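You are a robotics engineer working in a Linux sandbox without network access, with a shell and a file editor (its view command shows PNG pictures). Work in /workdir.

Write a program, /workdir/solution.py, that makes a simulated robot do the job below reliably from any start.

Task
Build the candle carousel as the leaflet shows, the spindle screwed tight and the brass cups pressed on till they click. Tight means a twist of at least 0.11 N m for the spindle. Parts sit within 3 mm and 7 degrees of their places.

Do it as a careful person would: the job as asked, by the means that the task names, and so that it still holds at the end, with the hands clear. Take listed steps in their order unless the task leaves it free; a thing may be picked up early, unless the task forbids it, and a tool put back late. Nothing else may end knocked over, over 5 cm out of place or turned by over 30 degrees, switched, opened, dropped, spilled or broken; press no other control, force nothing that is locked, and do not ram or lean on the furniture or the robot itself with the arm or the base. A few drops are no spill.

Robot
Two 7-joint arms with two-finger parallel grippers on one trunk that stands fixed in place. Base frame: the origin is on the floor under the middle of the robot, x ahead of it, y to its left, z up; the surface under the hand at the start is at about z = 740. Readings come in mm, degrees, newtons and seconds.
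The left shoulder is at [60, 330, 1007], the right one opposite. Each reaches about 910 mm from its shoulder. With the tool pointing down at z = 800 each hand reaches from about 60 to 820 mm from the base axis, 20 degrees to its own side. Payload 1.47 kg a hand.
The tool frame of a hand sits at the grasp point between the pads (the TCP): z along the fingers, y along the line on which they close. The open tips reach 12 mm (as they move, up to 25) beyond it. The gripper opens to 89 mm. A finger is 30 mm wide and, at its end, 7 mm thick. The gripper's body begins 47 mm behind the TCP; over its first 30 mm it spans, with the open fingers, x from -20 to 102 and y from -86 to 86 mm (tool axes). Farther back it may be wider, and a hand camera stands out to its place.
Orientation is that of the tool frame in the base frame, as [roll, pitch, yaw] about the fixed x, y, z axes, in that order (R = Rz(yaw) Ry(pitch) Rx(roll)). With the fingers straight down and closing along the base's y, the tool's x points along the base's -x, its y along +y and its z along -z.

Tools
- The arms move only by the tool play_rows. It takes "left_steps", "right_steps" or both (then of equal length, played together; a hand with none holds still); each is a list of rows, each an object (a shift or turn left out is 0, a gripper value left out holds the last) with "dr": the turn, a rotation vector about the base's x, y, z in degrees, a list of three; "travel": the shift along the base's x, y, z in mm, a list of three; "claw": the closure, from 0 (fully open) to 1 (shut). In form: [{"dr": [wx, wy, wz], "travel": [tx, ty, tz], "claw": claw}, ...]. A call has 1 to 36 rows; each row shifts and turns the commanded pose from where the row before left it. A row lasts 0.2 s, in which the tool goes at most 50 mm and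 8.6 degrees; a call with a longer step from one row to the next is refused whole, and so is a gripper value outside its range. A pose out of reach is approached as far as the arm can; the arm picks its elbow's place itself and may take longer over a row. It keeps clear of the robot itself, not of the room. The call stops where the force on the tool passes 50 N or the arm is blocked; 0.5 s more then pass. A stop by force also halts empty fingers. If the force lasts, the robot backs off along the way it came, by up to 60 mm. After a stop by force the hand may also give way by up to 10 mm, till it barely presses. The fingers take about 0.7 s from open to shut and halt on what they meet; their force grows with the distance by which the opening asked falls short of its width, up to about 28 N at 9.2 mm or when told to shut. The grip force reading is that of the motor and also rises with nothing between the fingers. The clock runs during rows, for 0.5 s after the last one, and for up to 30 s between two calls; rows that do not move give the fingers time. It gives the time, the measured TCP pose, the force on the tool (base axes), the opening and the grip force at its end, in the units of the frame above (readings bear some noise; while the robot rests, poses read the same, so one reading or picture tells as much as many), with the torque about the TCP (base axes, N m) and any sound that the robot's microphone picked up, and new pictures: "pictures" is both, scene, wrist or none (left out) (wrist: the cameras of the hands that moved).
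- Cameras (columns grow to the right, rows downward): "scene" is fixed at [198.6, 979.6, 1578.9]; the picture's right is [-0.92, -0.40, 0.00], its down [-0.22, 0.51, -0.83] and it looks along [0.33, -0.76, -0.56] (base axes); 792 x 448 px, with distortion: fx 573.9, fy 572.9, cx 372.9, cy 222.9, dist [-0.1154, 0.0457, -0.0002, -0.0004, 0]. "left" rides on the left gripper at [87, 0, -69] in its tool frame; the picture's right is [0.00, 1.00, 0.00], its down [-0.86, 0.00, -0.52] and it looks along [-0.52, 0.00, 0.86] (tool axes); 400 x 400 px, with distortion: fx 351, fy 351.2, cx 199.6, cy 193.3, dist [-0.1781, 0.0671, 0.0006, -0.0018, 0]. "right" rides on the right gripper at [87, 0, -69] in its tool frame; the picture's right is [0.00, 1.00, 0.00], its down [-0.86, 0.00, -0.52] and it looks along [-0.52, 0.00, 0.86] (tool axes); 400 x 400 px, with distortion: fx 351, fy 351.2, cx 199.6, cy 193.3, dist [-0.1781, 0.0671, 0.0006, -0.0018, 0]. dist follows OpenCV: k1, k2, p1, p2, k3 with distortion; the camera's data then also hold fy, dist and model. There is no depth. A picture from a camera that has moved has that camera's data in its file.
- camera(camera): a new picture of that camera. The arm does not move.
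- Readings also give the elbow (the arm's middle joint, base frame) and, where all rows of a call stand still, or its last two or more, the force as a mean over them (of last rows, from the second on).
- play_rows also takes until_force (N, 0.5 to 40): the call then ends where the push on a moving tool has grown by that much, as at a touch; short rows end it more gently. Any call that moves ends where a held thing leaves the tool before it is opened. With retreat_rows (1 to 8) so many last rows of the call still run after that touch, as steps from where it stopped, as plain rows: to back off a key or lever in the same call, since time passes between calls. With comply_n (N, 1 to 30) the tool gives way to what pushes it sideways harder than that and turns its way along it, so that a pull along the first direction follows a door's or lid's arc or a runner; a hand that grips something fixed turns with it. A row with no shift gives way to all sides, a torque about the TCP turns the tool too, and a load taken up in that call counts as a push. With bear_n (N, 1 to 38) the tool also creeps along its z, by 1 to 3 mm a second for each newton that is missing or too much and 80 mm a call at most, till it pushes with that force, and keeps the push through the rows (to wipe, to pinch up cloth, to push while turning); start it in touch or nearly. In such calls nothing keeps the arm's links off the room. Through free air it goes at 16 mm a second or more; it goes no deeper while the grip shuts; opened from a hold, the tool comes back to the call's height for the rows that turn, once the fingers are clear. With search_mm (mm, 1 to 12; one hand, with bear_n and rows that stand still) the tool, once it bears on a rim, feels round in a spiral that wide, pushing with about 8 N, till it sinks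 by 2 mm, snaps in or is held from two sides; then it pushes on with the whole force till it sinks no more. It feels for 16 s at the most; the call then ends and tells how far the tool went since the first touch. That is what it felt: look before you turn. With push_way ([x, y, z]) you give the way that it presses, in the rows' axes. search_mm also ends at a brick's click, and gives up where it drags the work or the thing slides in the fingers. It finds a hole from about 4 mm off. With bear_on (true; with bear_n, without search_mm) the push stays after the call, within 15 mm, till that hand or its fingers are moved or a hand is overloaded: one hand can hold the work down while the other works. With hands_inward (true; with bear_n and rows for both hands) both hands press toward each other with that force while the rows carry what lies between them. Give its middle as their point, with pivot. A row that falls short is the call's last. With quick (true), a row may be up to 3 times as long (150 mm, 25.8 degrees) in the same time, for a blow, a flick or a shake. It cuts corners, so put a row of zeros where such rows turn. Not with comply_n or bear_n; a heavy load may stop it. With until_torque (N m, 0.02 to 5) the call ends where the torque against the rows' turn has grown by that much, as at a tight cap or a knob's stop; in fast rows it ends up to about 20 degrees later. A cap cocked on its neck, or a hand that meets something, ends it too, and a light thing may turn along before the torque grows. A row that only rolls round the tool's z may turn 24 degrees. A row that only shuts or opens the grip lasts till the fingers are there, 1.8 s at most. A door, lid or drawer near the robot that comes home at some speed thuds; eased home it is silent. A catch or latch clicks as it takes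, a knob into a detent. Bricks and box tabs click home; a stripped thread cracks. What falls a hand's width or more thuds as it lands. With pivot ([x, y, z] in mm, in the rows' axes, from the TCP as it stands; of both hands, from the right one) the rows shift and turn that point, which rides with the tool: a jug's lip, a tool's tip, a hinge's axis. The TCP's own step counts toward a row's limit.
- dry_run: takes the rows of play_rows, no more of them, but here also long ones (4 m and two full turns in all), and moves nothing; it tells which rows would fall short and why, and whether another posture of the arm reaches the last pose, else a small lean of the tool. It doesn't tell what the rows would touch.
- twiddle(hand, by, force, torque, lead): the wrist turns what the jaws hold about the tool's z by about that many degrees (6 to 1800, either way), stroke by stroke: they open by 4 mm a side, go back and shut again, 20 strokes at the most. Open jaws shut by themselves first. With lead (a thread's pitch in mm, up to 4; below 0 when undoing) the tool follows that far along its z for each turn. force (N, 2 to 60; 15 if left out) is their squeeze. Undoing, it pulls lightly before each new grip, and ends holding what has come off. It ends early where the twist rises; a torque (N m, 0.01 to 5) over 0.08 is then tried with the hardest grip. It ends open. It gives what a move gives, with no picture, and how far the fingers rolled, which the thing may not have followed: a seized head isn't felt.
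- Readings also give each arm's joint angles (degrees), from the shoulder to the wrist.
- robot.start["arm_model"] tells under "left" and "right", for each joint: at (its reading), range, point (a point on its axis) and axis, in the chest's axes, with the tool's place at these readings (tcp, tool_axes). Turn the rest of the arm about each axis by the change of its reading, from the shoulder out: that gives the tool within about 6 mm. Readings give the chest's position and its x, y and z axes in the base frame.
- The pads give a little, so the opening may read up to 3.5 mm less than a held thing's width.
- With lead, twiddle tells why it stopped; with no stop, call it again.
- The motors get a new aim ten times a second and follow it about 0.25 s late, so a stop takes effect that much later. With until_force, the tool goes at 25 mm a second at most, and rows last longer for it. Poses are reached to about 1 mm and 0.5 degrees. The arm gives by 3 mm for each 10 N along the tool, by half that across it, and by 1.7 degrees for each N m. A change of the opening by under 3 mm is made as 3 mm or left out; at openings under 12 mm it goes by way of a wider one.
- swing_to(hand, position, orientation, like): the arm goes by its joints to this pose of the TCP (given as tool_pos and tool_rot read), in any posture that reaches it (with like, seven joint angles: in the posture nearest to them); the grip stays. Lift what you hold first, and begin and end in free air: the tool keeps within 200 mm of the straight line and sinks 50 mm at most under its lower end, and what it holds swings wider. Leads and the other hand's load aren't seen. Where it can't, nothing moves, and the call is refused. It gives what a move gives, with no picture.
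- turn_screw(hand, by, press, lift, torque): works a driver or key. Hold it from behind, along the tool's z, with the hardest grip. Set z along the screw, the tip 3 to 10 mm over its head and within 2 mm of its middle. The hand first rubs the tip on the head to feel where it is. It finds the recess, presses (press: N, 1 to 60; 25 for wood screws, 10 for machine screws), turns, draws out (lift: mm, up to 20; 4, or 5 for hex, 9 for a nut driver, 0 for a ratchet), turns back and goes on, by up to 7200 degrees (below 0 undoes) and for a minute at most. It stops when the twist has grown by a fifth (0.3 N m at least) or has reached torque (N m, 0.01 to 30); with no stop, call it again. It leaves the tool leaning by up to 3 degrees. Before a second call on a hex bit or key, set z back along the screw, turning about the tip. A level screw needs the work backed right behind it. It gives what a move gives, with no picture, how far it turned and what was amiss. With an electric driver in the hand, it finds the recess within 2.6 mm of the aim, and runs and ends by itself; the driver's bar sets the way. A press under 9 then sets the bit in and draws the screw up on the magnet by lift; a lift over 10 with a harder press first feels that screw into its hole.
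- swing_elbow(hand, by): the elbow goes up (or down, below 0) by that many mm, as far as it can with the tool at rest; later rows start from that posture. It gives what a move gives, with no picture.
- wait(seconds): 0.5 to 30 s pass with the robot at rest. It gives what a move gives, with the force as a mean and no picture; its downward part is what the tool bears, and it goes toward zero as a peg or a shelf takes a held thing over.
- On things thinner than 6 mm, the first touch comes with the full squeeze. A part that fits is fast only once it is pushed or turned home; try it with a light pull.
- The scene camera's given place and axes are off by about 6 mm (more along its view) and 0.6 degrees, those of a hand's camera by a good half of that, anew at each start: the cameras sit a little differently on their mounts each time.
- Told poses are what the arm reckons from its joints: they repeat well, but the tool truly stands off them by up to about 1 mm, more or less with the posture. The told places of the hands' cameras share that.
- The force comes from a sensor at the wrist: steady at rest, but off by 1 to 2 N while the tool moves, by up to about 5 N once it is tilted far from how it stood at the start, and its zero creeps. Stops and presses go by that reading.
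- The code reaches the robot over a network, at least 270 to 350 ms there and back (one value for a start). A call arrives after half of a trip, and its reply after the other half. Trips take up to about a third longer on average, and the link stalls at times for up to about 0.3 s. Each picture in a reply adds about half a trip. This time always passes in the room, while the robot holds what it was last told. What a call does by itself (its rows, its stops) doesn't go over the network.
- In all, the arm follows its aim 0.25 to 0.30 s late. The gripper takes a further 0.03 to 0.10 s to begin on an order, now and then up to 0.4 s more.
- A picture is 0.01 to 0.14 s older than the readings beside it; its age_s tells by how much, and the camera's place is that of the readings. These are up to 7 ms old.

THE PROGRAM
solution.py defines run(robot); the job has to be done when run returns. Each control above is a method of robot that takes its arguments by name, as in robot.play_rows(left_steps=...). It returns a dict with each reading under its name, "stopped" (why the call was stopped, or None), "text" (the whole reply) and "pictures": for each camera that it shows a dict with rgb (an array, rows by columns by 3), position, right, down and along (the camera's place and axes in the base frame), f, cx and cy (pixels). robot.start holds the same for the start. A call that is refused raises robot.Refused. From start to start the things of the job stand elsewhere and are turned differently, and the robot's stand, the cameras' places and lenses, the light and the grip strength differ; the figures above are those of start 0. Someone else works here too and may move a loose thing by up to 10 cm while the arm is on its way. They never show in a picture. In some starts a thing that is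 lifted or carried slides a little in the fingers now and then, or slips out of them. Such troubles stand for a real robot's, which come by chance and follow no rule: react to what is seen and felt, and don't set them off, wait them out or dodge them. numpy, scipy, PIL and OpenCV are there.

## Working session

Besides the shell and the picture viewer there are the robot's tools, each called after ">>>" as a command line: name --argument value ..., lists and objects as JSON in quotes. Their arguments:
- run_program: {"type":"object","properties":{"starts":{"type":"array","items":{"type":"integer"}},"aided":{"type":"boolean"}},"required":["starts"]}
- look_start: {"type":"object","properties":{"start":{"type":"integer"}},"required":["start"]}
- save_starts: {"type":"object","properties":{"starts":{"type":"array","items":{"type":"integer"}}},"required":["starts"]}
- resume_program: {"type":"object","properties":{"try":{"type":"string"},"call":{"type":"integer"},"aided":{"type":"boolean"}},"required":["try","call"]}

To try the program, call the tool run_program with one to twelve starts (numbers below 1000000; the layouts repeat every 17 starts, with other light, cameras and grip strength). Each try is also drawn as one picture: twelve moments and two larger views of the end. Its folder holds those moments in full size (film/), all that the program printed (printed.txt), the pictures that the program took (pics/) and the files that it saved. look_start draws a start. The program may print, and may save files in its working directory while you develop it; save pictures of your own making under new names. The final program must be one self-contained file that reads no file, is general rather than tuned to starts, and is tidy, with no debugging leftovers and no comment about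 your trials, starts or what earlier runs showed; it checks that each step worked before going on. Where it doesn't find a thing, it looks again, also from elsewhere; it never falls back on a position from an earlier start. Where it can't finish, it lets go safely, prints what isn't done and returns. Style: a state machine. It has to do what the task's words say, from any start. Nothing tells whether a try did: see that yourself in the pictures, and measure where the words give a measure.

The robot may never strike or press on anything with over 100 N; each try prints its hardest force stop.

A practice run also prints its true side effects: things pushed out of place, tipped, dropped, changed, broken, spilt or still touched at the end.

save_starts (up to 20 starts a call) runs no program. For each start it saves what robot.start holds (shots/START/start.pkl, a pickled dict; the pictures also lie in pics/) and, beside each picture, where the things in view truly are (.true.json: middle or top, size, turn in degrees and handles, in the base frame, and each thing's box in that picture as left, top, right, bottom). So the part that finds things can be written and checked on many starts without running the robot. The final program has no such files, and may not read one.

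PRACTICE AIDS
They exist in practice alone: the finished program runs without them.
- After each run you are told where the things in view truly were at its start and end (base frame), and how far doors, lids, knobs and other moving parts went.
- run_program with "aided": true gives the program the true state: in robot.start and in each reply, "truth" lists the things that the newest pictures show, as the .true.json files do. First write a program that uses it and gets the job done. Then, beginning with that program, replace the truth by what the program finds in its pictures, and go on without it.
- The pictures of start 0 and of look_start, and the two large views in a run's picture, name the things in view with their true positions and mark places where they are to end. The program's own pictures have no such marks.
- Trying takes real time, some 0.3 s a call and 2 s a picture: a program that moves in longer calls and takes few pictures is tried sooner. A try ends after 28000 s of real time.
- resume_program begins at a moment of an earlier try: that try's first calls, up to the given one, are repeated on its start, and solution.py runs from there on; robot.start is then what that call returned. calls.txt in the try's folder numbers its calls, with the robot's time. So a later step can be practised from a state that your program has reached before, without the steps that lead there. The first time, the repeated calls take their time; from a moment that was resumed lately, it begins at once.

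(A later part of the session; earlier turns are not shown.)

```bash
cd /workdir/dev; cat m1a_solid.py m3_arm.py m4_cell.py
```

```text
# ---------------------------------------------------------------- shapes of the parts and of the hand

GREY, WOOD, WALNUT, RED, GOLD, BLACK = range(6)


class Solid:
    """A convex piece of one material. Only the outlines of crisp pieces are matched to pictures."""

    def __init__(self, corners, material, crisp=True):
        self.corners, self.material, self.crisp = np.asarray(corners, float), material, crisp
        self.hull = ConvexHull(self.corners)
        self.planes = np.unique(self.hull.equations.round(5), axis=0)
        self.middle = self.corners.mean(0)
        self.radius = norm(self.corners - self.middle).max()

    def distance(self, points):
        """Distance of points from the piece (at least); below zero inside."""
        return (points @ self.planes[:, :3].T + self.planes[:, 3]).max(-1)

    def cast(self, eye, rays):
        depth = np.full(len(rays), np.inf)
        close = np.flatnonzero(norm(np.cross(rays, self.middle - eye)) < self.radius * norm(rays))
        closing = rays[close] @ self.planes[:, :3].T
        reach = -(self.planes[:, :3] @ eye + self.planes[:, 3]) / np.where(closing == 0, 1e-12, closing)
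        enter = np.where(closing < 0, reach, 0).max(1)
        leave = np.where(closing >= 0, reach, np.inf).min(1)
        depth[close] = np.where(enter < leave, enter, np.inf)
        return depth


def box(xs, ys, zs, material=BLACK, crisp=True):
    return Solid(list(itertools.product(xs, ys, zs)), material, crisp)


def lathe(profile, material, at=(0, 0, 0), crisp=True):
    """A convex turned piece from (radius, height) pairs."""
    a = np.linspace(0, 2 * np.pi, 64 if max(profile)[0] > 30 else 28, endpoint=False)
    rings = [np.c_[r * np.cos(a), r * np.sin(a), np.full(len(a), z)] for r, z in profile]
    return Solid(np.concatenate(rings) + at, material, crisp)


def cast(eye, shapes, rays):
    """Depth, material and solid number of what each ray meets first among (solids, pose) shapes."""
    depth = np.full(len(rays), np.inf)
    material = np.full(len(rays), GREY)
    number = np.full(len(rays), -1)
    if not len(rays):
        return depth, material, number
    count, ahead = itertools.count(), unit(unit(rays).mean(0))
    widest = angle(rays, ahead).max()
    for solids, T in shapes:
        origin, local = (eye - T[:3, 3]) @ T[:3, :3], rays @ T[:3, :3]
        sights = np.array([solid.middle for solid in solids]) - origin
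        sizes = np.array([solid.radius for solid in solids]) / norm(sights)
        in_sight = (sizes >= 1) | (angle(sights, ahead @ T[:3, :3]) < widest + np.degrees(np.arcsin(np.minimum(sizes, 1))))
        for solid, wanted, index in zip(solids, in_sight, count):
            if wanted:
                hit = solid.cast(origin, local)
                nearer = hit < depth
                depth[nearer], material[nearer], number[nearer] = hit[nearer], solid.material, index
    return depth, material, number
# ---------------------------------------------------------------- the arms

SHOULDER = {"left": np.array([60.0, 330, 1007]), "right": np.array([60.0, -330, 1007])}
MIRROR = {"left": np.array([-1.0, 1, -1, 1, -1, 1, -1]), "right": np.ones(7)}
LOW, HIGH = np.array([[-175.0, -116, -175, 12, -175, -95, -175], [175, 118, 175, 170, 175, 178, 175]])
UPPER, FORE, WRIST = np.array([[52.5, 0, 293], [-77.5, 0, 342.5], [-76, 0, 246.8]])
PARKED = {"left": np.array([-20.0, -38, 0, 132, 0, 86, 0]), "right": np.array([-6.0, -44, 3, 131, 2, 92, 0])}
JOINT_AXES, BENT_BACK = (2, 1, 2, 1, 2, 1, 2), 10
# Each link as capsules in its own frame: link, one end, other end, radius.
CAPSULES = [(0, (0, 0, -260), (0, 0, -130), 60), (0, (0, 0, -110), (0, 0, 0), 48),
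            (1, (0, -5, 0), (0, 95, 0), 48), (1, (0, 95, 0), (0, 90, 80), 42), (1, (0, 90, 80), (0, 0, 110), 44),
            (1, (0, 0, 110), (0, 0, 200), 46), (2, (-52, 0, -110), (-52, 0, -15), 46), (2, (-52, 0, -60), (0, 0, 0), 46),
            (2, (0, 5, 0), (0, -88, 0), 45), (3, (0, -88, 0), (-65, -85, 85), 38), (3, (-65, -85, 85), (-77, 0, 100), 42),
            (3, (-77, 0, 100), (-77, 0, 190), 42), (4, (0, 0, -160), (0, -60, -80), 36), (4, (0, -60, -80), (0, -68, 0), 32),
            (4, (0, -65, 0), (0, 25, 0), 40), (5, (0, 15, 0), (-76, 0, -10), 42), (5, (-76, 0, -10), (-76, 0, 70), 42)]
BALLS = np.array([(link, *centre, radius) for link, a, b, radius in CAPSULES
                  for centre in np.linspace(a, b, int(math.dist(a, b) / 40) + 2)])

LINK_SOLIDS = {hand: [[Solid((np.array([a, b])[:, None] + radius * directions(14)).reshape(-1, 3) * [1, MIRROR[hand][0], 1], GREY, False)
                       for link, a, b, radius in CAPSULES if link == k] for k in range(6)] for hand in HANDS}
NO_END = np.zeros((0, 4))
TRUNK = box((-300, 130), (-190, 190), (0, 1500))


def hand_balls(opening, load=()):
    """Balls (x, y, z, radius) in the tool frame that hold the hand and the points of its load."""
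    y, tip = opening / 2, tip_reach(opening)
    balls = [(-45, 0, -102, 32), (92, 0, -82, 34), (58, 0, -108, 26)]
    for s in (-1, 1):
        balls += [(0, s * 26, -74, 44), (0, s * 20, -130, 48), (0, s * (y + 5), tip - 14, 21),
                  (0, s * (y + 10), tip - 45, 24), (0, s * (36 + 0.75 * y), -58 - 0.4 * y, 28)]
    load = np.reshape(load, (-1, 3))
    load = load[np.unique((load / 10).round(), axis=0, return_index=True)[1]]
    return np.r_[balls, np.c_[load, np.full(len(load), 6)]]


def links(hand, Q):
    """Origins and axes of the seven links for rows of joint angles; the last is the tool."""
    Q = np.atleast_2d(Q) * MIRROR[hand] + [0, 0, 0, 0, 0, 0, 180]
    axes = list(itertools.accumulate((rot_about(axis, Q[:, k]) for k, axis in enumerate(JOINT_AXES)), np.matmul))
    shoulder = np.tile(SHOULDER[hand], (len(Q), 1))
    elbow = shoulder + axes[2] @ UPPER
    wrist = elbow + axes[3] @ FORE
    return np.stack([shoulder, shoulder, elbow, elbow, wrist, wrist, wrist + axes[5] @ WRIST], 1), np.stack(axes, 1)


def tool_at(hand, q):
    origins, axes = links(hand, q)
    return pose(origins[0, 6], axes[0, 6])


def balls_at(hand, Q, end):
    """Centres (for each row of joint angles), radii and links of the balls that hold an arm with its end."""
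    origins, axes = links(hand, Q)
    balls = np.r_[BALLS * [1, 1, MIRROR[hand][0], 1, 1], np.c_[np.full(len(end), 6), end]]
    link = balls[:, 0].astype(int)
    return origins[:, link] + np.einsum("nkij,kj->nki", axes[:, link], balls[:, 1:4]), balls[:, 4], link


def postures(hand, T):
    """Joint angles that give a tool pose, for a range of angles of the last joint."""
    q7 = np.arange(-170.0, 171, 2)
    R = T[:3, :3] @ rot_z(-q7 - 180)
    d = np.einsum("nij,ni->nj", R, T[:3, 3] - SHOULDER[hand] - R @ WRIST)
    with np.errstate(invalid="ignore"):
        bend = np.arccos(((d * d).sum(1) - UPPER @ UPPER - FORE @ FORE) / (2 * norm(UPPER) * norm(FORE)))
        q4 = np.degrees(bend + math.atan2(*UPPER[::2]) - math.atan2(*FORE[::2]))
        v = rot_y(-q4) @ UPPER + FORE
        q5 = np.degrees(np.arcsin(-d[:, 1] / v[:, 0]))
    rows = np.flatnonzero(np.isfinite(q5))
    q5 = np.r_[q5[rows], 180 - q5[rows]]
    R, d, v, q4, q7 = (x[np.tile(rows, 2)] for x in (R, d, v, q4, q7))
    q6 = np.degrees(np.arctan2(v[:, 0] * np.cos(np.radians(q5)), v[:, 2]) - np.arctan2(d[:, 0], d[:, 2]))
    U = R @ rot_y(-q6) @ rot_z(-q5) @ rot_y(-q4)
    q1, q2, q3 = np.degrees([np.arctan2(U[:, 1, 2], U[:, 0, 2]), np.arccos(U[:, 2, 2].clip(-1, 1)), np.arctan2(U[:, 2, 1], -U[:, 2, 0])])
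    Q = wrap(np.r_[np.c_[q1, q2, q3, q4, q5, q6, q7], np.c_[q1 + 180, -q2, q3 + 180, q4, q5, q6, q7]] * MIRROR[hand])
    return Q[slack(Q) > 5]


def slack(Q):
    return np.minimum(Q - LOW, HIGH - Q).min(-1)


def strain(Q):
    """Cost of postures: near joint limits, stretched out, twisted, leaning back or with the wrist bent backward."""
    near_limits = (np.maximum(0, 28 - np.minimum(Q - LOW, HIGH - Q)) ** 2).sum(-1)
    odd = (np.maximum(0, abs(Q[..., :3] - [25, 30, 0]) - [55, 75, 35]) ** 2).sum(-1)
    backward = 4 * (Q[..., 5] < BENT_BACK) + 0.1 * np.maximum(0, BENT_BACK - Q[..., 5])
    return 0.04 * near_limits + 0.008 * odd + backward + 0.06 * abs(Q[..., 2]) + 0.03 * abs(Q[..., 4]) + 0.1 * np.maximum(0, Q[..., 1])


def steps_between(a, b):
    """Postures that split a swing into pieces which the robot takes as meant: short ones where the wrist bends back."""
    longest = [20] * 6 + [40] if min(a[5], b[5]) < BENT_BACK else [70] * 6 + [150]
    if (abs(b - a) <= longest).all():
        return [b]
    return steps_between(a, (a + b) / 2) + steps_between((a + b) / 2, b)


def follow(hand, q, T):
    """The posture that a straight move from q to a tool pose ends in, or None if the arm can't make it."""
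    for _ in range(60):
        origins, axes = (x[0] for x in links(hand, q))
        error = np.r_[T[:3, 3] - origins[6], 3 * turn_of(T[:3, :3] @ axes[6].T)]
        if norm(error) < 0.3:
            return q
        spins = axes[range(7), :, JOINT_AXES] * MIRROR[hand][:, None]
        jacobian = np.c_[np.radians(np.cross(spins, origins[6] - origins[[0, 0, 0, 2, 4, 4, 6]])), 3 * spins].T
        step = jacobian.T @ np.linalg.solve(jacobian @ jacobian.T + 0.01 * np.eye(6), error * min(1, 40 / norm(error)))
        q = q + step
        if slack(q) < 2 or abs(step).max() > 45:
            break
    return None


class Surroundings:
    """What an arm has to keep off: table, room, a cloud of things, itself and the other arm's balls."""

    def __init__(self, hand, room, cloud, other, floor, whim):
        self.hand, self.room, self.cloud, self.floor, self.whim = hand, room, cloud, floor, whim
        self.tree, self.other = cKDTree(cloud), other

    def beside(self, other):
        """The same surroundings with the other arm elsewhere."""
        around = copy.copy(self)
        around.other = other
        return around

    def gaps(self, Q, end, floor=TABLE):
        """For each posture the least clearance of the arm with the balls at its end."""
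        centres, radii, link = balls_at(self.hand, Q, end)
        moving = centres[:, link > 0]
        gap = np.minimum(self.tree.query(moving, distance_upper_bound=130)[0], moving[..., 2] - floor)
        gap = np.minimum(gap, TRUNK.distance(moving) + 100 * (link[link > 0] < 4))
        if self.room:
            gap = np.minimum(gap, self.room.gap(moving) + 10 * (link[link > 0] == 1))
        gap = (gap - radii[link > 0]).min(1)
        forearm = np.r_[(link[:len(BALLS)] < 4) | (BALLS[:, 3] < -70), np.zeros(len(end), bool)]
        pairs = [(link == 6, centres[:, forearm], radii[forearm] - 10), (link >= 4, centres[:, link < 2], radii[link < 2] - 10),
                 (link > 1, self.other[0], self.other[1])]
        for own, others, sizes in pairs:
            own_centres = centres[:, own]
            squares = ((own_centres ** 2).sum(2)[:, :, None] + (others ** 2).sum(2)[:, None]
                       - 2 * own_centres @ others.transpose(0, 2, 1))
            gap = np.minimum(gap, (np.sqrt(abs(squares)) - radii[own, None] - sizes).min((1, 2), initial=999))
        return gap

    def hand_gap(self, T, boxes):
        """Clearance of the hand's boxes from things and room, and from the table."""
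        near = self.cloud[self.tree.query_ball_point(put(T, (20, 0, -70)), 150)]
        points = put(T, box_corners(boxes))
        return min(box_gap(boxes, put(inv(T), near)), self.room.gap(points).min()), points[:, 2].min() - TABLE

    def free_air(self, q, end, rising=12):
        """The nearest posture straight above q, or else aslant, from which the arm can swing freely; or None."""
        T, least = tool_at(self.hand, q), min(self.gaps(q, end)[0] - 6, 2)
        for slant in [EZ, unit(EZ + 0.6 * unit([430 - T[0, 3], -T[1, 3], 0])), -T[:3, 2], *directions(40)[:rising]]:
            raised = q
            for lift in range(15, 230, 15):
                if raised is None or self.gaps(raised, end)[0] < least:
                    break
                if self.gaps(raised, end, self.floor)[0] > 12:
                    return raised
                raised = follow(self.hand, raised, shifted(T, lift * slant))
        return None

    def passable(self, a, b, end, margin):
        Q = np.linspace(a, b, int(abs(a - b).max() / 3) + 2)
        return all(self.gaps(part, end, self.floor).min() > margin for part in (Q[2::5], Q) if len(part))

    def route(self, a, b, end, wanted=21):
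        """Postures that lead from a to b with the joints moving evenly from each to the next, or None."""
        margin = min(wanted, self.gaps(np.array([a, b]), end, self.floor).min() - 4)
        if self.passable(a, b, end, margin):
            return [a, b]
        rng = np.random.default_rng(3)
        nodes = a + rng.uniform(0, 1, (700, 1)) * (b - a) + rng.normal(0, 1, (700, 7)) * rng.choice([8, 18, 40], (700, 1))
        nodes[:200] = rng.choice([a, b], 200) + rng.normal(0, 12, (200, 7))
        nodes[200:400, :4] = rng.uniform([-30, -60, -30, 50], [70, 20, 30, 140], (200, 4))
        nodes = nodes[slack(nodes) > 8]
        raised = [follow(self.hand, q, shifted(tool_at(self.hand, q), EZ * lift)) for q in (a, b) for lift in (40, 90, 150)]
        nodes = np.r_[[PARKED[self.hand]] + [q for q in raised if q is not None], rng.permutation(nodes)]
        nodes = np.r_[[a, b], nodes[self.gaps(nodes, end, self.floor) > wanted + 4][:150]]
        tips = links(self.hand, nodes)[0][:, 6]
        cost = norm(nodes[:, None] - nodes) + 0.3 * norm(tips[:, None] - tips) + 20
        cost += cost ** 2 / 400
        cost[0, 1] = cost[1, 0] = 0
        checked = set()
        for _ in range(250):
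            before = dijkstra(cost, indices=0, return_predecessors=True)[1]
            chain = [1]
            while chain[0] > 0:
                chain.insert(0, before[chain[0]])
            if chain[0] < 0:
                break
            for i, j in zip(chain, chain[1:]):
                if (i, j) not in checked and not self.passable(nodes[i], nodes[j], end, margin if min(i, j) < 2 else wanted):
                    cost[i, j] = cost[j, i] = 0
                    break
                checked.add((i, j))
            else:
                return list(nodes[chain])
        return self.route(a, b, end, 9) if wanted > 9 else None
# ---------------------------------------------------------------- the robot among the things

DRAW_BACK = 55


def drawn_back(T, by=DRAW_BACK):
    return T @ pose((0, 0, -by))


class Trouble(Exception):
    """A step did not go as it should."""


class Refusal(Trouble):
    """The robot would not take a call, and nothing moved."""


class NoWay(Trouble):
    """No free way leads to a posture."""


class Thing:
    """One part: loose, held in a hand, or mounted on a host."""

    def __init__(self, kind, T):
        self.kind, self.pose = kind, T
        self.hand = self.grasp = self.in_hand = self.rest = self.host = self.offset = None

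    @property
    def loose(self):
        return not self.hand and not self.host

    @property
    def spot(self):
        return put(self.pose, self.kind.anchor)

    @property
    def cloud(self):
        return put(self.pose, self.kind.cloud)

    def lose(self):
        """It is no longer where it was: the table below is the first place to look."""
        self.hand = self.host = None
        self.pose = shifted(self.pose, EZ * (TABLE - self.cloud[:, 2].min()))


class Cell:
    """The robot's controls and readings, with what it knows of the room and the things in it."""

    def __init__(self, robot):
        self.robot, self.reading = robot, dict(robot.start)
        self.room, self.things, self.floor = None, [], TABLE + 170
        self.mounts, self.doubt, self.whites = {hand: np.eye(4) for hand in HANDS}, 5.0, {}
        self.engaged, self.sounds, self.unrest, self.rng = {}, [], 0, np.random.default_rng(5)

    def call(self, control, **arguments):
        try:
            reply = getattr(self.robot, control)(**arguments)
        except self.robot.Refused as refusal:
            raise Refusal(f"{control} was refused: {refusal}") from refusal
        self.reading.update(reply)
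        self.sounds += [line for line in reply["text"].splitlines() if line.startswith("heard")]
        self.update_poses()
        for thing in self.things:
            if thing.hand and self.opening(thing.hand) < 0.3 * thing.grasp.width:
                thing.lose()
                raise Trouble(f"the {thing.kind.name} has slipped out of the fingers")
        return reply

    def update_poses(self):
        for thing in self.things:
            if thing.hand:
                thing.pose = self.tool(thing.hand) @ thing.in_hand
            elif thing.host:
                thing.pose = thing.host.pose @ thing.offset

    def tool(self, hand):
        axes = Rotation.from_euler("xyz", self.reading[hand + "_tool_rot"], degrees=True).as_matrix()
        return pose(self.reading[hand + "_tool_pos"], axes)

    def joints(self, hand):
        return np.array(self.reading[hand + "_joint angles"], float)

    def opening(self, hand):
        return max(0.0, self.reading[hand + "_opening"])

    def force(self, hand):
        return np.array(self.reading[hand + "_contact_force"], float)

    def load(self, hand):
        return next((thing for thing in self.things if thing.hand == hand), None)

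    def all_of(self, kind):
        return [thing for thing in self.things if thing.kind is kind]

    def end(self, hand):
        load = self.load(hand)
        return hand_balls(self.opening(hand), put(load.in_hand, load.kind.cloud) if load else ())

    def whim(self):
        """A random cost that grows with each trouble, so that a plan that failed isn't chosen again and again."""
        return self.rng.uniform(0, 5 * min(self.unrest, 4))

    def surroundings(self, hand, without=(), parked=False):
        """The obstacles of an arm, with the other arm as it stands or as it would stand parked."""
        other = OTHER[hand]
        clouds = [thing.cloud for thing in self.things if not thing.hand and thing not in without]
        cloud = np.concatenate(clouds + [self.room.cloud if self.room else np.zeros((1, 3))])
        q, end = (PARKED[other], hand_balls(89)) if parked else (self.joints(other), self.end(other))
        centres, radii, _ = balls_at(other, q, end)
        return Surroundings(hand, self.room, cloud, (centres, radii + 7), self.floor, self.whim)

    def shapes(self, without=()):
        return [(t.kind.solids, t.pose) for t in self.things if t not in without] + (self.room.screens() if self.room else [])

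    def arm_shapes(self, hand):
        origins, axes = links(hand, self.joints(hand))
        shapes = [(solids, pose(origins[0, k], axes[0, k])) for k, solids in enumerate(LINK_SOLIDS[hand])]
        return shapes + [(hand_solids(self.opening(hand)) + LENS_BOX, self.tool(hand))]

    def view_of(self, camera, picture):
        screens = [shape for hand in HANDS if hand != camera for shape in self.arm_shapes(hand)]
        if camera in HANDS:
            screens.append((hand_solids(self.opening(camera)), self.tool(camera)))
        doubt = self.doubt if camera in HANDS else 7.0
        return View(picture, camera, screens, doubt, self.mounts.get(camera), self.whites.get(camera))

    def look(self, camera):
        return self.view_of(camera, self.call("camera", camera=camera)["pictures"][camera])

    def play(self, hand, rows, **options):
        """Play rows with one hand; returns why it stopped early, or None."""
        for start in range(0, len(rows), 36):
            stop = self.call("play_rows", **{hand + "_steps": rows[start:start + 36]}, **options)["stopped"]
            if stop:
                return stop
        return None

    def glide(self, hand, T, pace=25.0, **options):
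        """Straight move to a tool pose at 'pace' mm a row; returns why it stopped early, or None."""
        now = self.tool(hand)
        shift, spin = T[:3, 3] - now[:3, 3], turn_of(T[:3, :3] @ now[:3, :3].T)
        count = math.ceil(max(norm(shift) / pace, norm(spin) / 5, 1))
        return self.play(hand, [{"travel": (shift / count).tolist(), "dr": (spin / count).tolist()}] * count, **options)

    def move(self, hand, T, pace=25.0, within=2.0, **options):
        """Straight move that has to arrive."""
        for _ in range(4):
            distance, twist = apart(T, self.tool(hand))
            if distance < within and twist < within:
                return
            stop = self.glide(hand, T, pace, **options)
            if stop:
                raise Trouble(f"the {hand} hand was stopped: {stop}")
        if apart(T, self.tool(hand))[0] > within + 1.5:
            raise Trouble(f"the {hand} hand falls short of its aim")

    def press(self, hand, push, zero):
        """One step toward an upward force on the tool and none sideways; the arm gives most along the fingers."""
        along, lack = self.tool(hand)[:3, 2], EZ * push - (self.force(hand) - zero)
        self.play(hand, [{"travel": (-0.15 * lack - 0.22 * along * (along @ lack)).tolist()}])
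        return self.force(hand)[2] - zero[2]

    def set_opening(self, hand, opening):
        if opening == 0 or abs(opening - self.opening(hand)) > 2:
            self.play(hand, [{"claw": float(np.clip(1 - opening / 89, 0, 1))}])

    def close_on(self, hand, grasp, tool):
        """Go in along the fingers and shut them."""
        self.move(hand, drawn_back(tool, 35), within=0.6)
        self.engaged[hand] = grasp.opening
        self.glide(hand, tool, 5, until_force=8)
        dbg("  in", (inv(tool) @ self.tool(hand))[:3, 3], self.force(hand))
        if apart(tool, self.tool(hand))[0] > 3:
            raise Trouble(f"the {hand} hand met something on its way in")
        self.set_opening(hand, 0)
        dbg("  shut", self.reading[hand + "_opening"], grasp.width, self.reading[hand + "_grip_force"], self.force(hand))
        leeway = 2.5 + 0.4 * max(0, grasp.opening - grasp.width - 12)
        if not max(grasp.width - 4.5, 0.3 * grasp.width) < self.opening(hand) < grasp.width + leeway:
            raise Trouble(f"the {hand} hand shut to {self.opening(hand):.0f} mm on a width of {grasp.width} mm")

    def disengage(self, hand):
        """Open the fingers as they were before the grasp, and draw them back."""
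        if hand in self.engaged:
            self.set_opening(hand, self.engaged.pop(hand))
            self.move(hand, drawn_back(self.tool(hand)), 12)

    def swing(self, hand, q, splits=2):
        """Go by the joints into a posture, in halves if that is refused. Tells whether the arm is in that posture."""
        T = tool_at(hand, q)
        orientation = Rotation.from_matrix(T[:3, :3]).as_euler("xyz", degrees=True).tolist()
        try:
            stop = self.call("swing_to", hand=hand, position=T[:3, 3].tolist(), orientation=orientation, like=q.tolist())["stopped"]
        except Refusal:
            if not splits:
                raise
            return self.swing(hand, (self.joints(hand) + q) / 2, splits - 1) and self.swing(hand, q, splits - 1)
        if stop:
            raise Trouble(f"the {hand} arm was stopped: {stop}")
        return norm(links(hand, q)[0] - links(hand, self.joints(hand))[0]).max() < 50

    def go(self, hand, q, make_way=True):
        """Rise into free air, swing over and come down into a posture. The other arm is parked if need be."""
        for _ in range(3):
            end, around = self.end(hand), self.surroundings(hand)
            start, goal = around.free_air(self.joints(hand), end, 28), around.free_air(q, end)
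            route = None if start is None or goal is None else around.route(start, goal, end)
            if route:
                self.move(hand, tool_at(hand, start))
                if all(self.swing(hand, step) for a, b in zip(route, route[1:]) for step in steps_between(a, b)):
                    return self.move(hand, tool_at(hand, q))
            elif make_way:
                make_way = False
                self.go(OTHER[hand], PARKED[OTHER[hand]], False)
            else:
                break
        raise NoWay(f"no free way for the {hand} arm")

    def park(self, hand):
        if abs(self.joints(hand) - PARKED[hand]).max() > 12:
            self.go(hand, PARKED[hand])
```

```bash
cd /workdir/dev; cat m5_plan.py; cat x_dev.py off.py why.py sm.py
```

```text
# ---------------------------------------------------------------- choosing grasps and viewpoints


class Stance:
    """A hand at a part: the tool's pose, and the postures there and drawn back along the fingers."""

    def __init__(self, cost, hand, q, back=None, grasp=None, part=None):
        self.cost, self.hand, self.q, self.back, self.grasp, self.part = cost, hand, q, back, grasp, part
        self.tool, self.onward, self.slide = tool_at(hand, q), None, None


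def best_first(trials):
    """Each trial yields rising costs and, if it succeeds, a Stance at last. Yields the stances, cheapest first."""
    heap = [(0, k, trial) for k, trial in enumerate(trials)]
    while heap:
        _, k, trial = heapq.heappop(heap)
        if isinstance(trial, Stance):
            yield trial
            continue
        step = next(trial, None)
        if step is not None:
            heapq.heappush(heap, (step.cost, k, step) if isinstance(step, Stance) else (step, k, trial))


def best(trials):
    return next(best_first(trials), None)


def good_postures(around, Q, end, near=None, floor=TABLE):
    """The few best of some postures that keep clear, with their costs."""
    Q = Q[::len(Q) // 70 + 1]
    gaps = around.gaps(Q, end, floor)
    costs = strain(Q) + 0.015 * np.maximum(0, 45 - gaps) ** 2
    if near is not None:
        costs += 0.02 * abs(Q - near).sum(1)
    return [(costs[k], Q[k]) for k in np.argsort(costs) if gaps[k] > 13][:9:3]


def stance_trial(around, kind, grasp, part, tool, cost, near=None, slide=0 * EX):
    """Can the hand stand so at a part, draw back from there empty, and slide and rise from there loaded?"""
    cost += around.whim()
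    yield cost
    Q = postures(around.hand, tool)
    if not len(Q):
        return
    yield cost + strain(Q).min()
    least = np.inf
    for T in [drawn_back(tool, d) for d in (0, 18, 36, DRAW_BACK)] + [shifted(tool, slide + EZ * h) for h in (3, 20, 45)]:
        gap, above = around.hand_gap(T, grasp.boxes)
        least = min(least, gap)
        if gap < 2 or above < 1.2:
            return
    cost += 0.2 * max(0, 12 - least) ** 2
    yield cost + strain(Q).min()
    empty, loaded = hand_balls(grasp.opening), hand_balls(grasp.width, put(inv(tool) @ part, kind.cloud))
    for extra, q in good_postures(around, Q, NO_END, near):
        yield cost + extra
        back = follow(around.hand, q, drawn_back(tool))
        if back is not None and around.free_air(back, empty) is not None and around.free_air(q, loaded) is not None:
            yield Stance(cost + extra, around.hand, q, back, grasp, part)
            return


class Planner:
    """Plans how one part gets from where it is to one of its goals (poses)."""

    def __init__(self, cell, thing, goals):
        self.cell, self.thing, self.kind, self.goals = cell, thing, thing.kind, goals
        self.around = {hand: cell.surroundings(hand, [thing], parked=True) for hand in HANDS}
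        self.known = {}

    def once(self, key, work):
            self.known[key] = work()

    def placing(self, hand, grasp, in_hand, goals, near=None):
        """The best stance in which the held part lies at one of the goals, given as (cost, pose)."""
        parts = ((cost, goal @ spin) for cost, goal in goals for spin in self.kind.spins)
        return best(stance_trial(self.around[hand], self.kind, grasp, part, part @ inv(in_hand), cost, near) for cost, part in parts)

    def fitting(self, hand, grasp):
        return grasp.fitting and self.once((hand, grasp), lambda: self.placing(hand, grasp, grasp.in_hand, self.goals))

    def takers(self, giver, grasp, in_hand):
        """Fitting grasps that the other hand can take meanwhile: (cost, grasp, its tool in the giver's tool frame)."""
        own, offers = box_points(grasp.boxes), []
        for other in self.kind.grasps:
            fitting = self.fitting(OTHER[giver], other)
            for spin in self.kind.spins[::2] if fitting else ():
                T = in_hand @ spin @ other.tool
                gap = np.inf
                for A in (T, drawn_back(T, 25), shifted(T, EZ * 25)):
                    gap = min(gap, box_gap(other.boxes, put(inv(A), own))) if gap > 8 else gap
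                if gap > 8:
                    offers.append((other.cost + fitting.cost + 0.1 * max(0, 25 - gap) ** 2, other, T))
        return sorted(offers, key=lambda offer: offer[0])

    def free_spots(self, hand):
        """Places on the table with room for the part, as (cost, point); handy ones are cheapest."""
        grid = np.mgrid[320:640:30, -400:400:30, TABLE:TABLE + 1].reshape(3, -1).T
        room = np.minimum(cKDTree(self.around[hand].cloud[:, :2]).query(grid[:, :2])[0], self.cell.room.gap(grid + EZ * 20))
        room -= self.kind.reach
        costs = 0.04 * norm(grid[:, :2] - [430, 0.4 * SHOULDER[hand][1]]) + 0.01 * np.maximum(0, 90 - room) ** 2
        return [(costs[k], grid[k]) for k in np.argsort(costs) if room[k] > 12]

    def resting(self, hand, grasp, in_hand, attitudes):
        """The best stance for laying the part down, turned any way, in the first of the attitudes that has one."""
        spots = self.once(("spots", hand), lambda: self.free_spots(hand)[:24:4])
        for attitude in [UPRIGHT] * self.kind.stands + FLAT * (self.kind is VANE) + attitudes:
            origin = -attitude @ self.kind.anchor * [1, 1, 0] - EZ * (self.kind.hull @ attitude[2]).min()
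            if put(pose(origin, attitude) @ inv(in_hand), box_corners(grasp.boxes))[:, 2].min() < 0:
                continue
            parts = [(cost, pose(spot + spin @ origin, spin @ attitude)) for cost, spot in spots for spin in rot_z(np.arange(0, 360, 30))]
            stance = best(stance_trial(self.around[hand], self.kind, grasp, part, part @ inv(in_hand), cost) for cost, part in parts)
            if stance:
                return stance
        return None

    def onward(self, hand, grasp):
        """The cost of going on from a grasp: to the goal, by the other hand, or by way of the table."""
        fitting = self.fitting(hand, grasp)
        if fitting:
            return fitting.cost
        takers = self.takers(hand, grasp, grasp.in_hand)
        if takers:
            return 15 + takers[0][0]
        return 70

    def depth_in(self, shapes, shifts):
        """How deep the part gets into any of the shapes at the shifts; below zero if it stays clear."""
        points = (self.thing.cloud + np.array(shifts)[:, None]).reshape(-1, 3)
        return -min((solid.distance(put(inv(T), points)).min() for solids, T in shapes for solid in solids), default=np.inf)

    def way_out(self):
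        """The level slide that the part needs to get from under other loose parts."""
        near = [(t.kind.solids, t.pose) for t in self.cell.things if t.loose and t is not self.thing
                and norm(t.spot - self.thing.spot) < t.kind.reach + self.kind.reach + 60]
        racks = [(Room.RACKS, self.cell.room.pose)]
        allowed = [max(self.depth_in(shapes, [0 * EX]), -2) + 0.5 for shapes in (near, near + racks)]
        for slide in [0 * EX] + [rot_z(a) @ EX * length for length in (15, 30, 50, 70) for a in range(0, 360, 30)]:
            if self.depth_in(near, slide + np.outer(range(3, 60, 3), EZ)) < allowed[0]:
                if not slide.any() or self.depth_in(near + racks, np.linspace(0 * EX, slide, 12) + EZ) < allowed[1]:
                    return slide
        return 0 * EX

    def pick_trial(self, hand, grasp, spin, penalty):
        part, slide = self.thing.pose @ spin, self.once("way out", self.way_out)
        for step in stance_trial(self.around[hand], self.kind, grasp, part, part @ grasp.tool, grasp.cost + penalty, None, slide):
            if not isinstance(step, Stance):
                yield step
                continue
            yield step.cost
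            onward = self.once(("onward", hand, grasp.in_hand.tobytes(), grasp.opening), lambda: self.onward(hand, grasp))
            step.cost, step.slide = step.cost + onward, slide
            yield step

    def pick(self, failed):
        """The best stance for picking the part up; grasps that failed on it before cost more."""
        stances = best_first(self.pick_trial(hand, grasp, spin, 15 * failed.count(grasp))
                             for hand in HANDS for grasp in self.kind.grasps for spin in self.kind.spins)
        return next(stances, None)

    def roomy_shifts(self):
        """Level shifts that take the part to where there is more room and less of a reach, as (cost, shift)."""
        shapes, offers = self.cell.shapes([self.thing]), []
        allowed = max(self.depth_in(shapes, [0 * EX]), -2)
        for shift in (rot_z(a) @ EX * length for length in (35, 60, 90) for a in range(0, 360, 30)):
            cloud = self.thing.cloud + shift
            room = min(self.around["left"].tree.query(cloud)[0].min(), self.cell.room.gap(cloud).min() - 20)
            reach = min(norm((self.thing.spot + shift - shoulder)[:2]) for shoulder in SHOULDER.values())
            blocked = max(0, self.depth_in(shapes, np.linspace(0 * EX, shift, 10) + EZ) - allowed)
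            offers.append((0.01 * max(0, 50 - room) ** 2 + 0.25 * max(0, reach - 600, 350 - reach) + 5 * blocked + self.cell.whim(), shift))
        return sorted(offers, key=lambda offer: offer[0])[:8]

    def pressing_points(self):
        """A few points in the middle of the part's upward faces."""
        surface = skin(self.kind.solids, 4)
        points = put(self.thing.pose, surface[surface[:, 3:6] @ self.thing.pose[2, :3] > 0.75, :3])
        crowd, chosen = (norm(points[:, None] - points) < 13).sum(1), []
        while crowd.any() and len(chosen) < 3:
            chosen.append(points[crowd.argmax()])
            crowd[norm(points - chosen[-1]) < 12] = 0
        return chosen

    def drag_trial(self, hand, touch, shift, cost):
        cloud = self.thing.cloud
        for step in stance_trial(self.around[hand], self.kind, touch, self.thing.pose, touch.tool, cost + touch.cost, None, shift):
            if isinstance(step, Stance):
                way = [shifted(drawn_back(touch.tool, d), EZ * 4) for d in (0, 18, 36)]
                if min(box_gap(touch.boxes, put(inv(T), cloud)) for T in way) < 1:
                    return
                q = step.q
                for T in (shifted(touch.tool, share * shift) for share in (0.25, 0.5, 0.75, 1)):
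                    q = follow(hand, q, T)
                    if q is None or self.around[hand].gaps(q, NO_END)[0] < 10 or self.around[hand].hand_gap(T, touch.boxes)[0] < 2:
                        return
                step.slide = shift
            yield step

    def drag(self):
        """The best stance for pressing on the part with shut fingers and dragging it along by 'slide'."""
        touches = [touch for k, point in enumerate(self.pressing_points()) for a in range(0, 360, 20)
                   for touch in pinches(point, rot_z(a) @ EY, -EZ, 0, 0, (20, 35, 45, 55), 3 * k, False, 0.1)]
        for touch in touches:
            touch.boxes = hand_boxes(0, 0)
        return best(self.drag_trial(hand, touch, shift, cost) for cost, shift in self.roomy_shifts() for touch in touches for hand in HANDS)

    def meeting_trial(self, giver, cost, tool, grasp, relative):
        taker, other, cost = OTHER[giver], tool @ relative, cost + self.cell.whim()
        yield cost
        Q, P = postures(giver, tool), postures(taker, other)
        if not len(Q) or not len(P):
            return
        yield cost + strain(Q).min() + strain(P).min()
        giving, taking = self.around[giver], self.around[taker]
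        for extra, q in good_postures(giving, Q, self.cell.end(giver), floor=giving.floor)[:1]:
            beside = taking.beside(balls_at(giver, q, hand_balls(self.thing.grasp.opening)))
            for more, p in good_postures(beside, P, NO_END):
                back, away = follow(taker, p, drawn_back(other)), follow(giver, q, drawn_back(tool))
                if back is None or away is None:
                    continue
                empty = hand_balls(grasp.opening)
                gaps = beside.gaps(back, empty, taking.floor), taking.gaps(p, empty, taking.floor), giving.gaps(away, empty, giving.floor)
                if np.min(gaps) > 13:
                    stance = Stance(cost + extra + more, giver, q, away)
                    stance.onward = Stance(0, taker, p, back, grasp)
                    yield stance
                    return

    def meeting(self):
        """The giver's stance for a handover low over a free part of the table; 'onward' is the taker's."""
        giver, rng, trials = self.thing.hand, np.random.default_rng(4), []
        takers = self.takers(giver, self.thing.grasp, self.thing.in_hand)[:12]
        spots = self.free_spots(giver)[:80]
        if not takers or not spots:
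            return None
        inward = unit([0.35, -0.6 * np.sign(SHOULDER[giver][1]), -0.7])
        for axes in Rotation.random(2500, random_state=4).as_matrix():
            cost, grasp, relative = takers[rng.integers(len(takers))]
            lean = angle(axes[:, 2], inward), angle(axes @ relative[:3, 2], inward * [1, -1, 1])
            if max(lean) < 75:
                price, spot = spots[rng.integers(len(spots))]
                height = rng.uniform(110, 260)
                tool = pose(spot + EZ * height - axes @ relative[:3, 3] / 2, axes)
                trials.append(self.meeting_trial(giver, cost + 0.3 * price + 0.04 * (height + abs(spot[1])) + 0.08 * sum(lean), tool, grasp, relative))
        return best(trials)


def view_trials(cell, hand, marks, ranges, elevations, wish, ignore, parked):
    """Trials for stances from which a hand's camera sees the marks; 'wish' prices each line of sight."""
    marks = np.reshape(marks, (-1, 3))
    around, end, near = cell.surroundings(hand, parked=parked), hand_balls(89), cell.joints(hand)
    screens = cell.shapes(ignore) + ([] if parked else cell.arm_shapes(OTHER[hand]))

    def trial(cost, distance, elevation, azimuth, roll):
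        axes = rot_z(azimuth) @ rot_y(90 + elevation) @ rot_z(90 + roll)
        eye = marks.mean(0) - axes[:, 2] * distance
        cost += around.whim() + (wish(axes[:, 2]) if wish else 0)
        yield cost
        Q = postures(hand, pose(eye, axes) @ inv(LENS))
        if len(Q):
            yield cost + strain(Q).min()
            cost += 60 * (cast(eye, screens, marks - eye)[0] < 1).mean()
            yield cost + strain(Q).min()
            for extra, q in good_postures(around, Q, end, near, cell.floor)[:1]:
                yield Stance(cost + extra, hand, q)

    choices = itertools.product(enumerate(ranges), enumerate(elevations), range(0, 360, 20), (0, 60, -60, 120, -120, 180))
    return [trial(5 * i + 3 * j + 0.02 * abs(roll), distance, elevation, azimuth, roll)
            for (i, distance), (j, elevation), azimuth, roll in choices]
# ---- dev hooks
import pickle as _pk, time as _tm, os as _os, io as _io, sys as _sys
_LOG = []; _N = [0]; _T0 = _tm.time(); _OUT = []; OFFLINE = False
def _fmt(x):
    if isinstance(x, np.ndarray): return '[' + ' '.join(_fmt(v) for v in x) + ']'
    if isinstance(x, (float, np.floating)): return '%.2f' % x if abs(x) < 10 else '%.1f' % x
    if isinstance(x, (list, tuple)): return '(' + ' '.join(_fmt(v) for v in x) + ')'
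    return str(x)
def dbg(*a):
    line = ' '.join(_fmt(x) for x in a)
    if OFFLINE: _sys.stdout.write(line + '\n')
    else:
        with open('dbg.txt', 'a') as f: f.write(line + '\n')
_KINDS = {k.name: k for k in KIT}
_GR = {id(g): (k.name, i) for k in KIT for i, g in enumerate(k.grasps)}
_LS = {id(s): (h, i) for h in HANDS for i, s in enumerate(LINK_SOLIDS[h])}
_CL = {c.__name__: c for c in (Job, Cell, Eyes, Thing, Room, View, Stance, Solid, Grasp)}
class _P(_pk.Pickler):
    def persistent_id(s, o):
        if isinstance(o, Kind): return ('k', o.name)
        if id(o) in _GR: return ('g',) + _GR[id(o)]
        if id(o) in _LS: return ('l',) + _LS[id(o)]
        if o is s.robot: return ('r',)
        if isinstance(o, type) and o.__name__ in _CL: return ('c', o.__name__)
class _U(_pk.Unpickler):
    def persistent_load(s, p):
        if p[0] == 'k': return _KINDS[p[1]]
        if p[0] == 'g': return _KINDS[p[1]].grasps[p[2]]
        if p[0] == 'l': return LINK_SOLIDS[p[1]][p[2]]
        if p[0] == 'c': return _CL[p[1]]
        return s.robot
def _solid_state(s): return (s.corners, s.material, s.crisp)
Solid.__getstate__ = _solid_state
Solid.__setstate__ = lambda s, st: Solid.__init__(s, *st)
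def _view_state(v):
    d = dict(v.__dict__); d.pop('maps'); d['image'] = cv2.imencode('.png', (d['image'] * 64).round().clip(0, 255).astype(np.uint8))[1]; return d
def _view_set(v, d):
    v.__dict__.update(d); v.image = v.image.astype(np.float32) if v.image.ndim == 3 else cv2.imdecode(v.image, 1).astype(np.float32) / 64; v.maps = v.materials()
View.__getstate__ = _view_state; View.__setstate__ = _view_set
def dbg_state(job, state):
    dbg('== %s call %d t %.0f real %.0f cpu %.0f' % (state.__name__, _N[0], job.cell.reading['t'], _tm.time() - _T0, _tm.process_time()), job.thing and job.thing.kind.name)
    if OFFLINE or state.__name__ in ('choose', 'recover'): return
    with open('state_%04d_%s.pkl' % (_N[0], state.__name__), 'wb') as f:
        p = _P(f); p.robot = job.cell.robot; p.dump(job)
def load_state(path, robot):
    u = _U(open(path, 'rb')); u.robot = robot; job = u.load()
    fresh = Job(type('R', (), {'start': {}})())
    for a, b in ((job, fresh), (job.cell, fresh.cell)):
        for k, v in b.__dict__.items(): a.__dict__.setdefault(k, v)
    for t in job.cell.things:
        if t.hand: job.cell.engaged.setdefault(t.hand, t.grasp.opening)
    n, name = _os.path.basename(path)[6:-4].split('_', 1); _N[0] = int(n)
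    return job, getattr(job, name)
_call = Cell.call
def _logged(self, control, **a):
    try: reply = _call(self, control, **a)
    except Trouble as e:
        dbg('   refused', str(e)[:300], a.get('like') and np.array(a['like']), a.get('hand') and self.joints(a['hand']), a.get('position')); raise
    _N[0] += 1
    if not OFFLINE:
        with open('log%d.pkl' % (_N[0] // 200), 'ab') as f: _pk.dump((_N[0], control, a, reply), f)
    extra = [l for l in reply['text'].split('\n') if 'sound' in l.lower() or 'heard' in l.lower() or 'leant' in l or 'touch' in l and 'stopped' not in l]
    if reply.get('stopped') or extra: dbg('   call', _N[0], control, reply.get('stopped'), extra)
    if control == 'swing_to':
        dq = abs(self.joints(a['hand']) - a['like']).max()
        if dq > 6: dbg('   swing dq', dq, self.joints(a['hand']), np.array(a['like']))
    return reply
Cell.call = _logged
_go = Cell.go
def _logged_go(self, hand, q, make_way=True):
    _go(self, hand, q, make_way)
    dq = abs(self.joints(hand) - q).max(); gap = self.surroundings(hand).gaps(self.joints(hand), NO_END)[0]
    if dq > 10 or gap < 12: dbg('   go dq', dq, 'gap', gap, self.joints(hand), q)
Cell.go = _logged_go
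RESUME = None
def run(robot):
    if RESUME: job, state = load_state(RESUME, robot); job.cell.reading.update(robot.start)
    else: job = Job(robot); state = job.orient
    job.run(state)
    dbg('end real %.0f' % (_tm.time() - _T0))
    for t in job.cell.things: dbg(t.kind.name, t.spot, t.pose[:3, 2], 'mounted' if t.host else t.hand or '')
from lib import *
import lib, pickle, glob, types, time
def rundir(r): return glob.glob('/workdir/runs/%03d_start%s'%((r,'*') if isinstance(r,int) else r))[0]
def log(r):
    out={}
    for p in glob.glob(rundir(r)+'/log*.pkl'):
        f=open(p,'rb')
        while True:
            try: n,c,a,rep=pickle.load(f)
            except EOFError: break
            out[n]=(c,a,rep)
    return dict(sorted(out.items()))
class Diverged(BaseException): pass
class Replay:
    class Refused(Exception): pass
    def __init__(s,L,n,strict=True): s.L,s.n,s.strict=L,n,strict
    def __getattr__(s,name):
        def f(**a):
            s.n+=1
            if s.n not in s.L or s.L[s.n][0]!=name: raise Diverged((s.n,name,s.L.get(s.n,[None])[0]))
            return s.L[s.n][2]
        return f
def state(r,n,L=None,name='*'):
    p=sorted(glob.glob(rundir(r)+'/state_%04d_%s.pkl'%(n,name)),key=lambda p:__import__('os').path.getmtime(p))[0]
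    return load_state(p,Replay(L or {},n))
def view(job,L,n):
    c,a,rep=L[n]; cell=job.cell; keep=dict(cell.reading)
    for k in sorted(L):
        if k<=n: cell.reading.update(L[k][2])
    v=cell.view_of(a['camera'],rep['pictures'][a['camera']]); v.truth=rep.get('truth'); v.rgb=rep['pictures'][a['camera']]['rgb']; cell.reading=keep
    return v
PAL=np.array([(110,110,110),(120,200,230),(20,60,120),(0,0,255),(0,255,255),(255,0,0)],float)
def mats(v,scale=1):
    m=v.maps.copy(); m[...,GREY]*=1-m[...,BLACK]
    return cv2.resize(np.clip(m@PAL,0,255).astype(np.uint8),None,fx=scale,fy=scale,interpolation=cv2.INTER_NEAREST)[::-1,::-1]
def draw(v,items=(),scale=1,screens=None):
    im=np.clip(v.image[...,::-1]*130,0,255).astype(np.uint8); im=cv2.resize(im,None,fx=scale,fy=scale,interpolation=cv2.INTER_CUBIC)
    items=[(s,shifted(T,v.drift)) for s,T in items]
    for k,(solids,T) in enumerate(items):
        o=v.outline(solids,T,(v.screens if screens is None else screens)+items[:k]+items[k+1:],3)
        if not len(o): continue
        e=v.edges(o,T,3)
        for u,k in zip(v.pixels(put(T,o[:,:3])),e):
            cv2.circle(im,tuple(np.round((u+0.5)*scale-0.5).astype(int)),0 if scale<2 else 1,(0,255,0) if abs(k)<1.3 else (255,0,0) if np.isfinite(k) else (255,0,255),-1)
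    return np.ascontiguousarray(im[::-1,::-1])
def crop(im,v,spot,half,scale=1):
    u=(v.size-1-v.pixels(np.array(spot,float)))*scale; h=half*scale
    return cv2.getRectSubPix(np.ascontiguousarray(im),(2*h,2*h),tuple(u.astype(float)))
def grid(ims,name='a.png',cols=3):
    ims=list(ims)
    while len(ims)%cols: ims.append(np.zeros_like(ims[0]))
    cv2.imwrite('/workdir/view/'+name,np.vstack([np.hstack(ims[i:i+cols]) for i in range(0,len(ims),cols)]))
def cams(L): return [(n,a['camera']) for n,(c,a,r) in L.items() if c=='camera']
def brief(L,a,b,hands=HANDS):
    for n in range(a,b+1):
        if n not in L: continue
        c,ar,r=L[n]; h=ar.get('hand') or ar.get('camera') or ('left' if 'left_steps' in ar else 'right')
        if c=='camera': print(n,'camera',h); continue
        rows=ar.get(h+'_steps'); info=''
        if rows: info='%dx%s'%(len(rows),{k:np.round(v,1).tolist() for k,v in rows[0].items()})
        if c=='swing_to': info='like '+str(np.round(ar['like']).astype(int).tolist())
        print(n,c[:5],h[0],info,'| t%.0f'%r['t'],np.round(r[h+'_tool_pos']).astype(int).tolist(),'F',r[h+'_contact_force'],'o',r[h+'_opening'],np.round(r[h+'_joint angles']).astype(int).tolist(),(r['stopped'] or '')[:50])
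def pics(L,ns,name='a.png',cols=4,s=1):
    ims=[]
    for n in ns:
        c=L[n][1]['camera']; im=cv2.resize(np.ascontiguousarray(L[n][2]['pictures'][c]['rgb'][::-1,::-1,::-1]),None,fx=s,fy=s); cv2.putText(im,'%d %s'%(n,c),(5,15),0,0.5,(255,255,255)); ims.append(im)
    grid(ims,name,min(cols,len(ims)))
from off import *
import collections
def why(p,hand,g,spin,slide):
    around=p.around[hand]; part=p.thing.pose@spin; tool=part@g.tool
    Q=postures(hand,tool)
    if not len(Q): return 'reach',0
    for k,T in enumerate([drawn_back(tool, d) for d in (0, 18, 36, DRAW_BACK)] + [shifted(tool, slide + EZ * h) for h in (3, 20, 45)]):
        gap, above = around.hand_gap(T, g.boxes)
        if above<1.2: return 'table%d'%k,above
        if gap<2: return 'gap%d'%k,gap
    gp=good_postures(around,Q,NO_END)
    if not gp: return 'arm',around.gaps(Q,NO_END).max()
    empty, loaded = hand_balls(g.opening), hand_balls(g.width, put(inv(tool) @ part, p.kind.cloud))
    r='?'
    for e,q in gp:
        back=follow(hand,q,drawn_back(tool))
        if back is None: r='back'
        elif around.free_air(back,empty) is None: r='air empty'
        elif around.free_air(q,loaded) is None: r='air loaded'
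        else: return 'ok',0
    return r,0
if __name__=='__main__':
  for r,n in [((19,5),816),((19,6),780)]:
    job,st=state(r,n,name='pick'); t=job.thing
    p=job.planner(); sl=p.way_out(); print(r,'low',t.cloud[:,2].min(),sl)
    C=collections.defaultdict(list)
    for i,g in enumerate(t.kind.grasps):
        w,v=why(p,'right',g,np.eye(4),sl); C[w].append((round(float(v),1),i))
    for w,l in C.items(): print('  ',w,len(l),sorted(l)[::-1][:6])
# sm.py RUN... : compact summary of runs
import sys,glob,re
ALL='-a' in sys.argv
args=[a for a in sys.argv[1:] if a!='-a']
if len(args)==1 and ':' not in args[0]: args=['%s:%s'%(args[0],d.split('start')[1]) for d in sorted(glob.glob('/workdir/runs/%03d_start*'%int(args[0])))]
for r in args:
    d=glob.glob('/workdir/runs/%03d_start%s'%(int(r.split(':')[0]),r.split(':')[1] if ':' in r else '*'))[0]
    lines=open(d+'/dbg.txt').read().split('\n'); out=[]; last=None
    for l in lines:
        m=re.match(r'== (\w+) call (\d+) t (\d+) real (\d+) cpu (\d+) (\w+)',l)
        if m:
            s,c,t,re_,cpu,k=m.groups(); last=(c,t,re_,cpu)
            if s=='choose': continue
            if s=='locate': out.append('\n %s:L%s'%(k,c))
            else: out.append({'pick':'P','bring':'b','aim':'A','mount':'M','hand_over':'H','recover':'R','inspect':'I','check_seat':'CS','put_down':'PD'}.get(s,s)+(c if s not in('bring','recover') else ''))
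        elif l.startswith('pick '): p=l.split(); out.append('(%s g%s c%s)'%(p[1][0],p[2],p[3]))
        elif l.startswith('  aim'): out.append('.')
        elif l.startswith('  touch'): out.append('t'+l.split()[2]+('' if 'True' in l else '!'))
        elif re.match(r'  search -?\d',l): out.append('S'+l.split()[1])
        elif l.startswith('  twists'): out.append('tw'+l[-18:])
        elif 'heard' in l and l.startswith('   call'): out.append('<'+l[l.index('heard')+7:].rstrip(')')+'>')
        elif re.match(r'(<run_path>\.|[A-Z]\w*Error)',l): out.append('!!'+l.replace('<run_path>.','')[:90]+'!!')
        elif l.startswith('   refused'): out.append('rf')
        elif l.startswith('   call') and 'as was asked' not in l: out.append('{'+l[8:110]+'}')
        elif l.startswith('calibrated'): out.append('cal'+l[11:20])
    out=[o for o in ' '.join(out).replace('. .','..').replace('. .','..').split('\n') if ALL or re.search(r'!!|PD|drag|survey[1-9]|c(\d\d\d|[5-9]\d\.)|P\d+ $| S-?\d|\.\.\.|t\S+!|\{',o)]; out=['\n'.join(re.sub(r'\{\d+ play_rows[^}]*(sank|first touch)[^}]*\}','',o) for o in out)]
    print('#####',d[14:],'call,t,real,cpu',last); print(' '.join(out).replace('. .','..').replace('. .','..'))
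```

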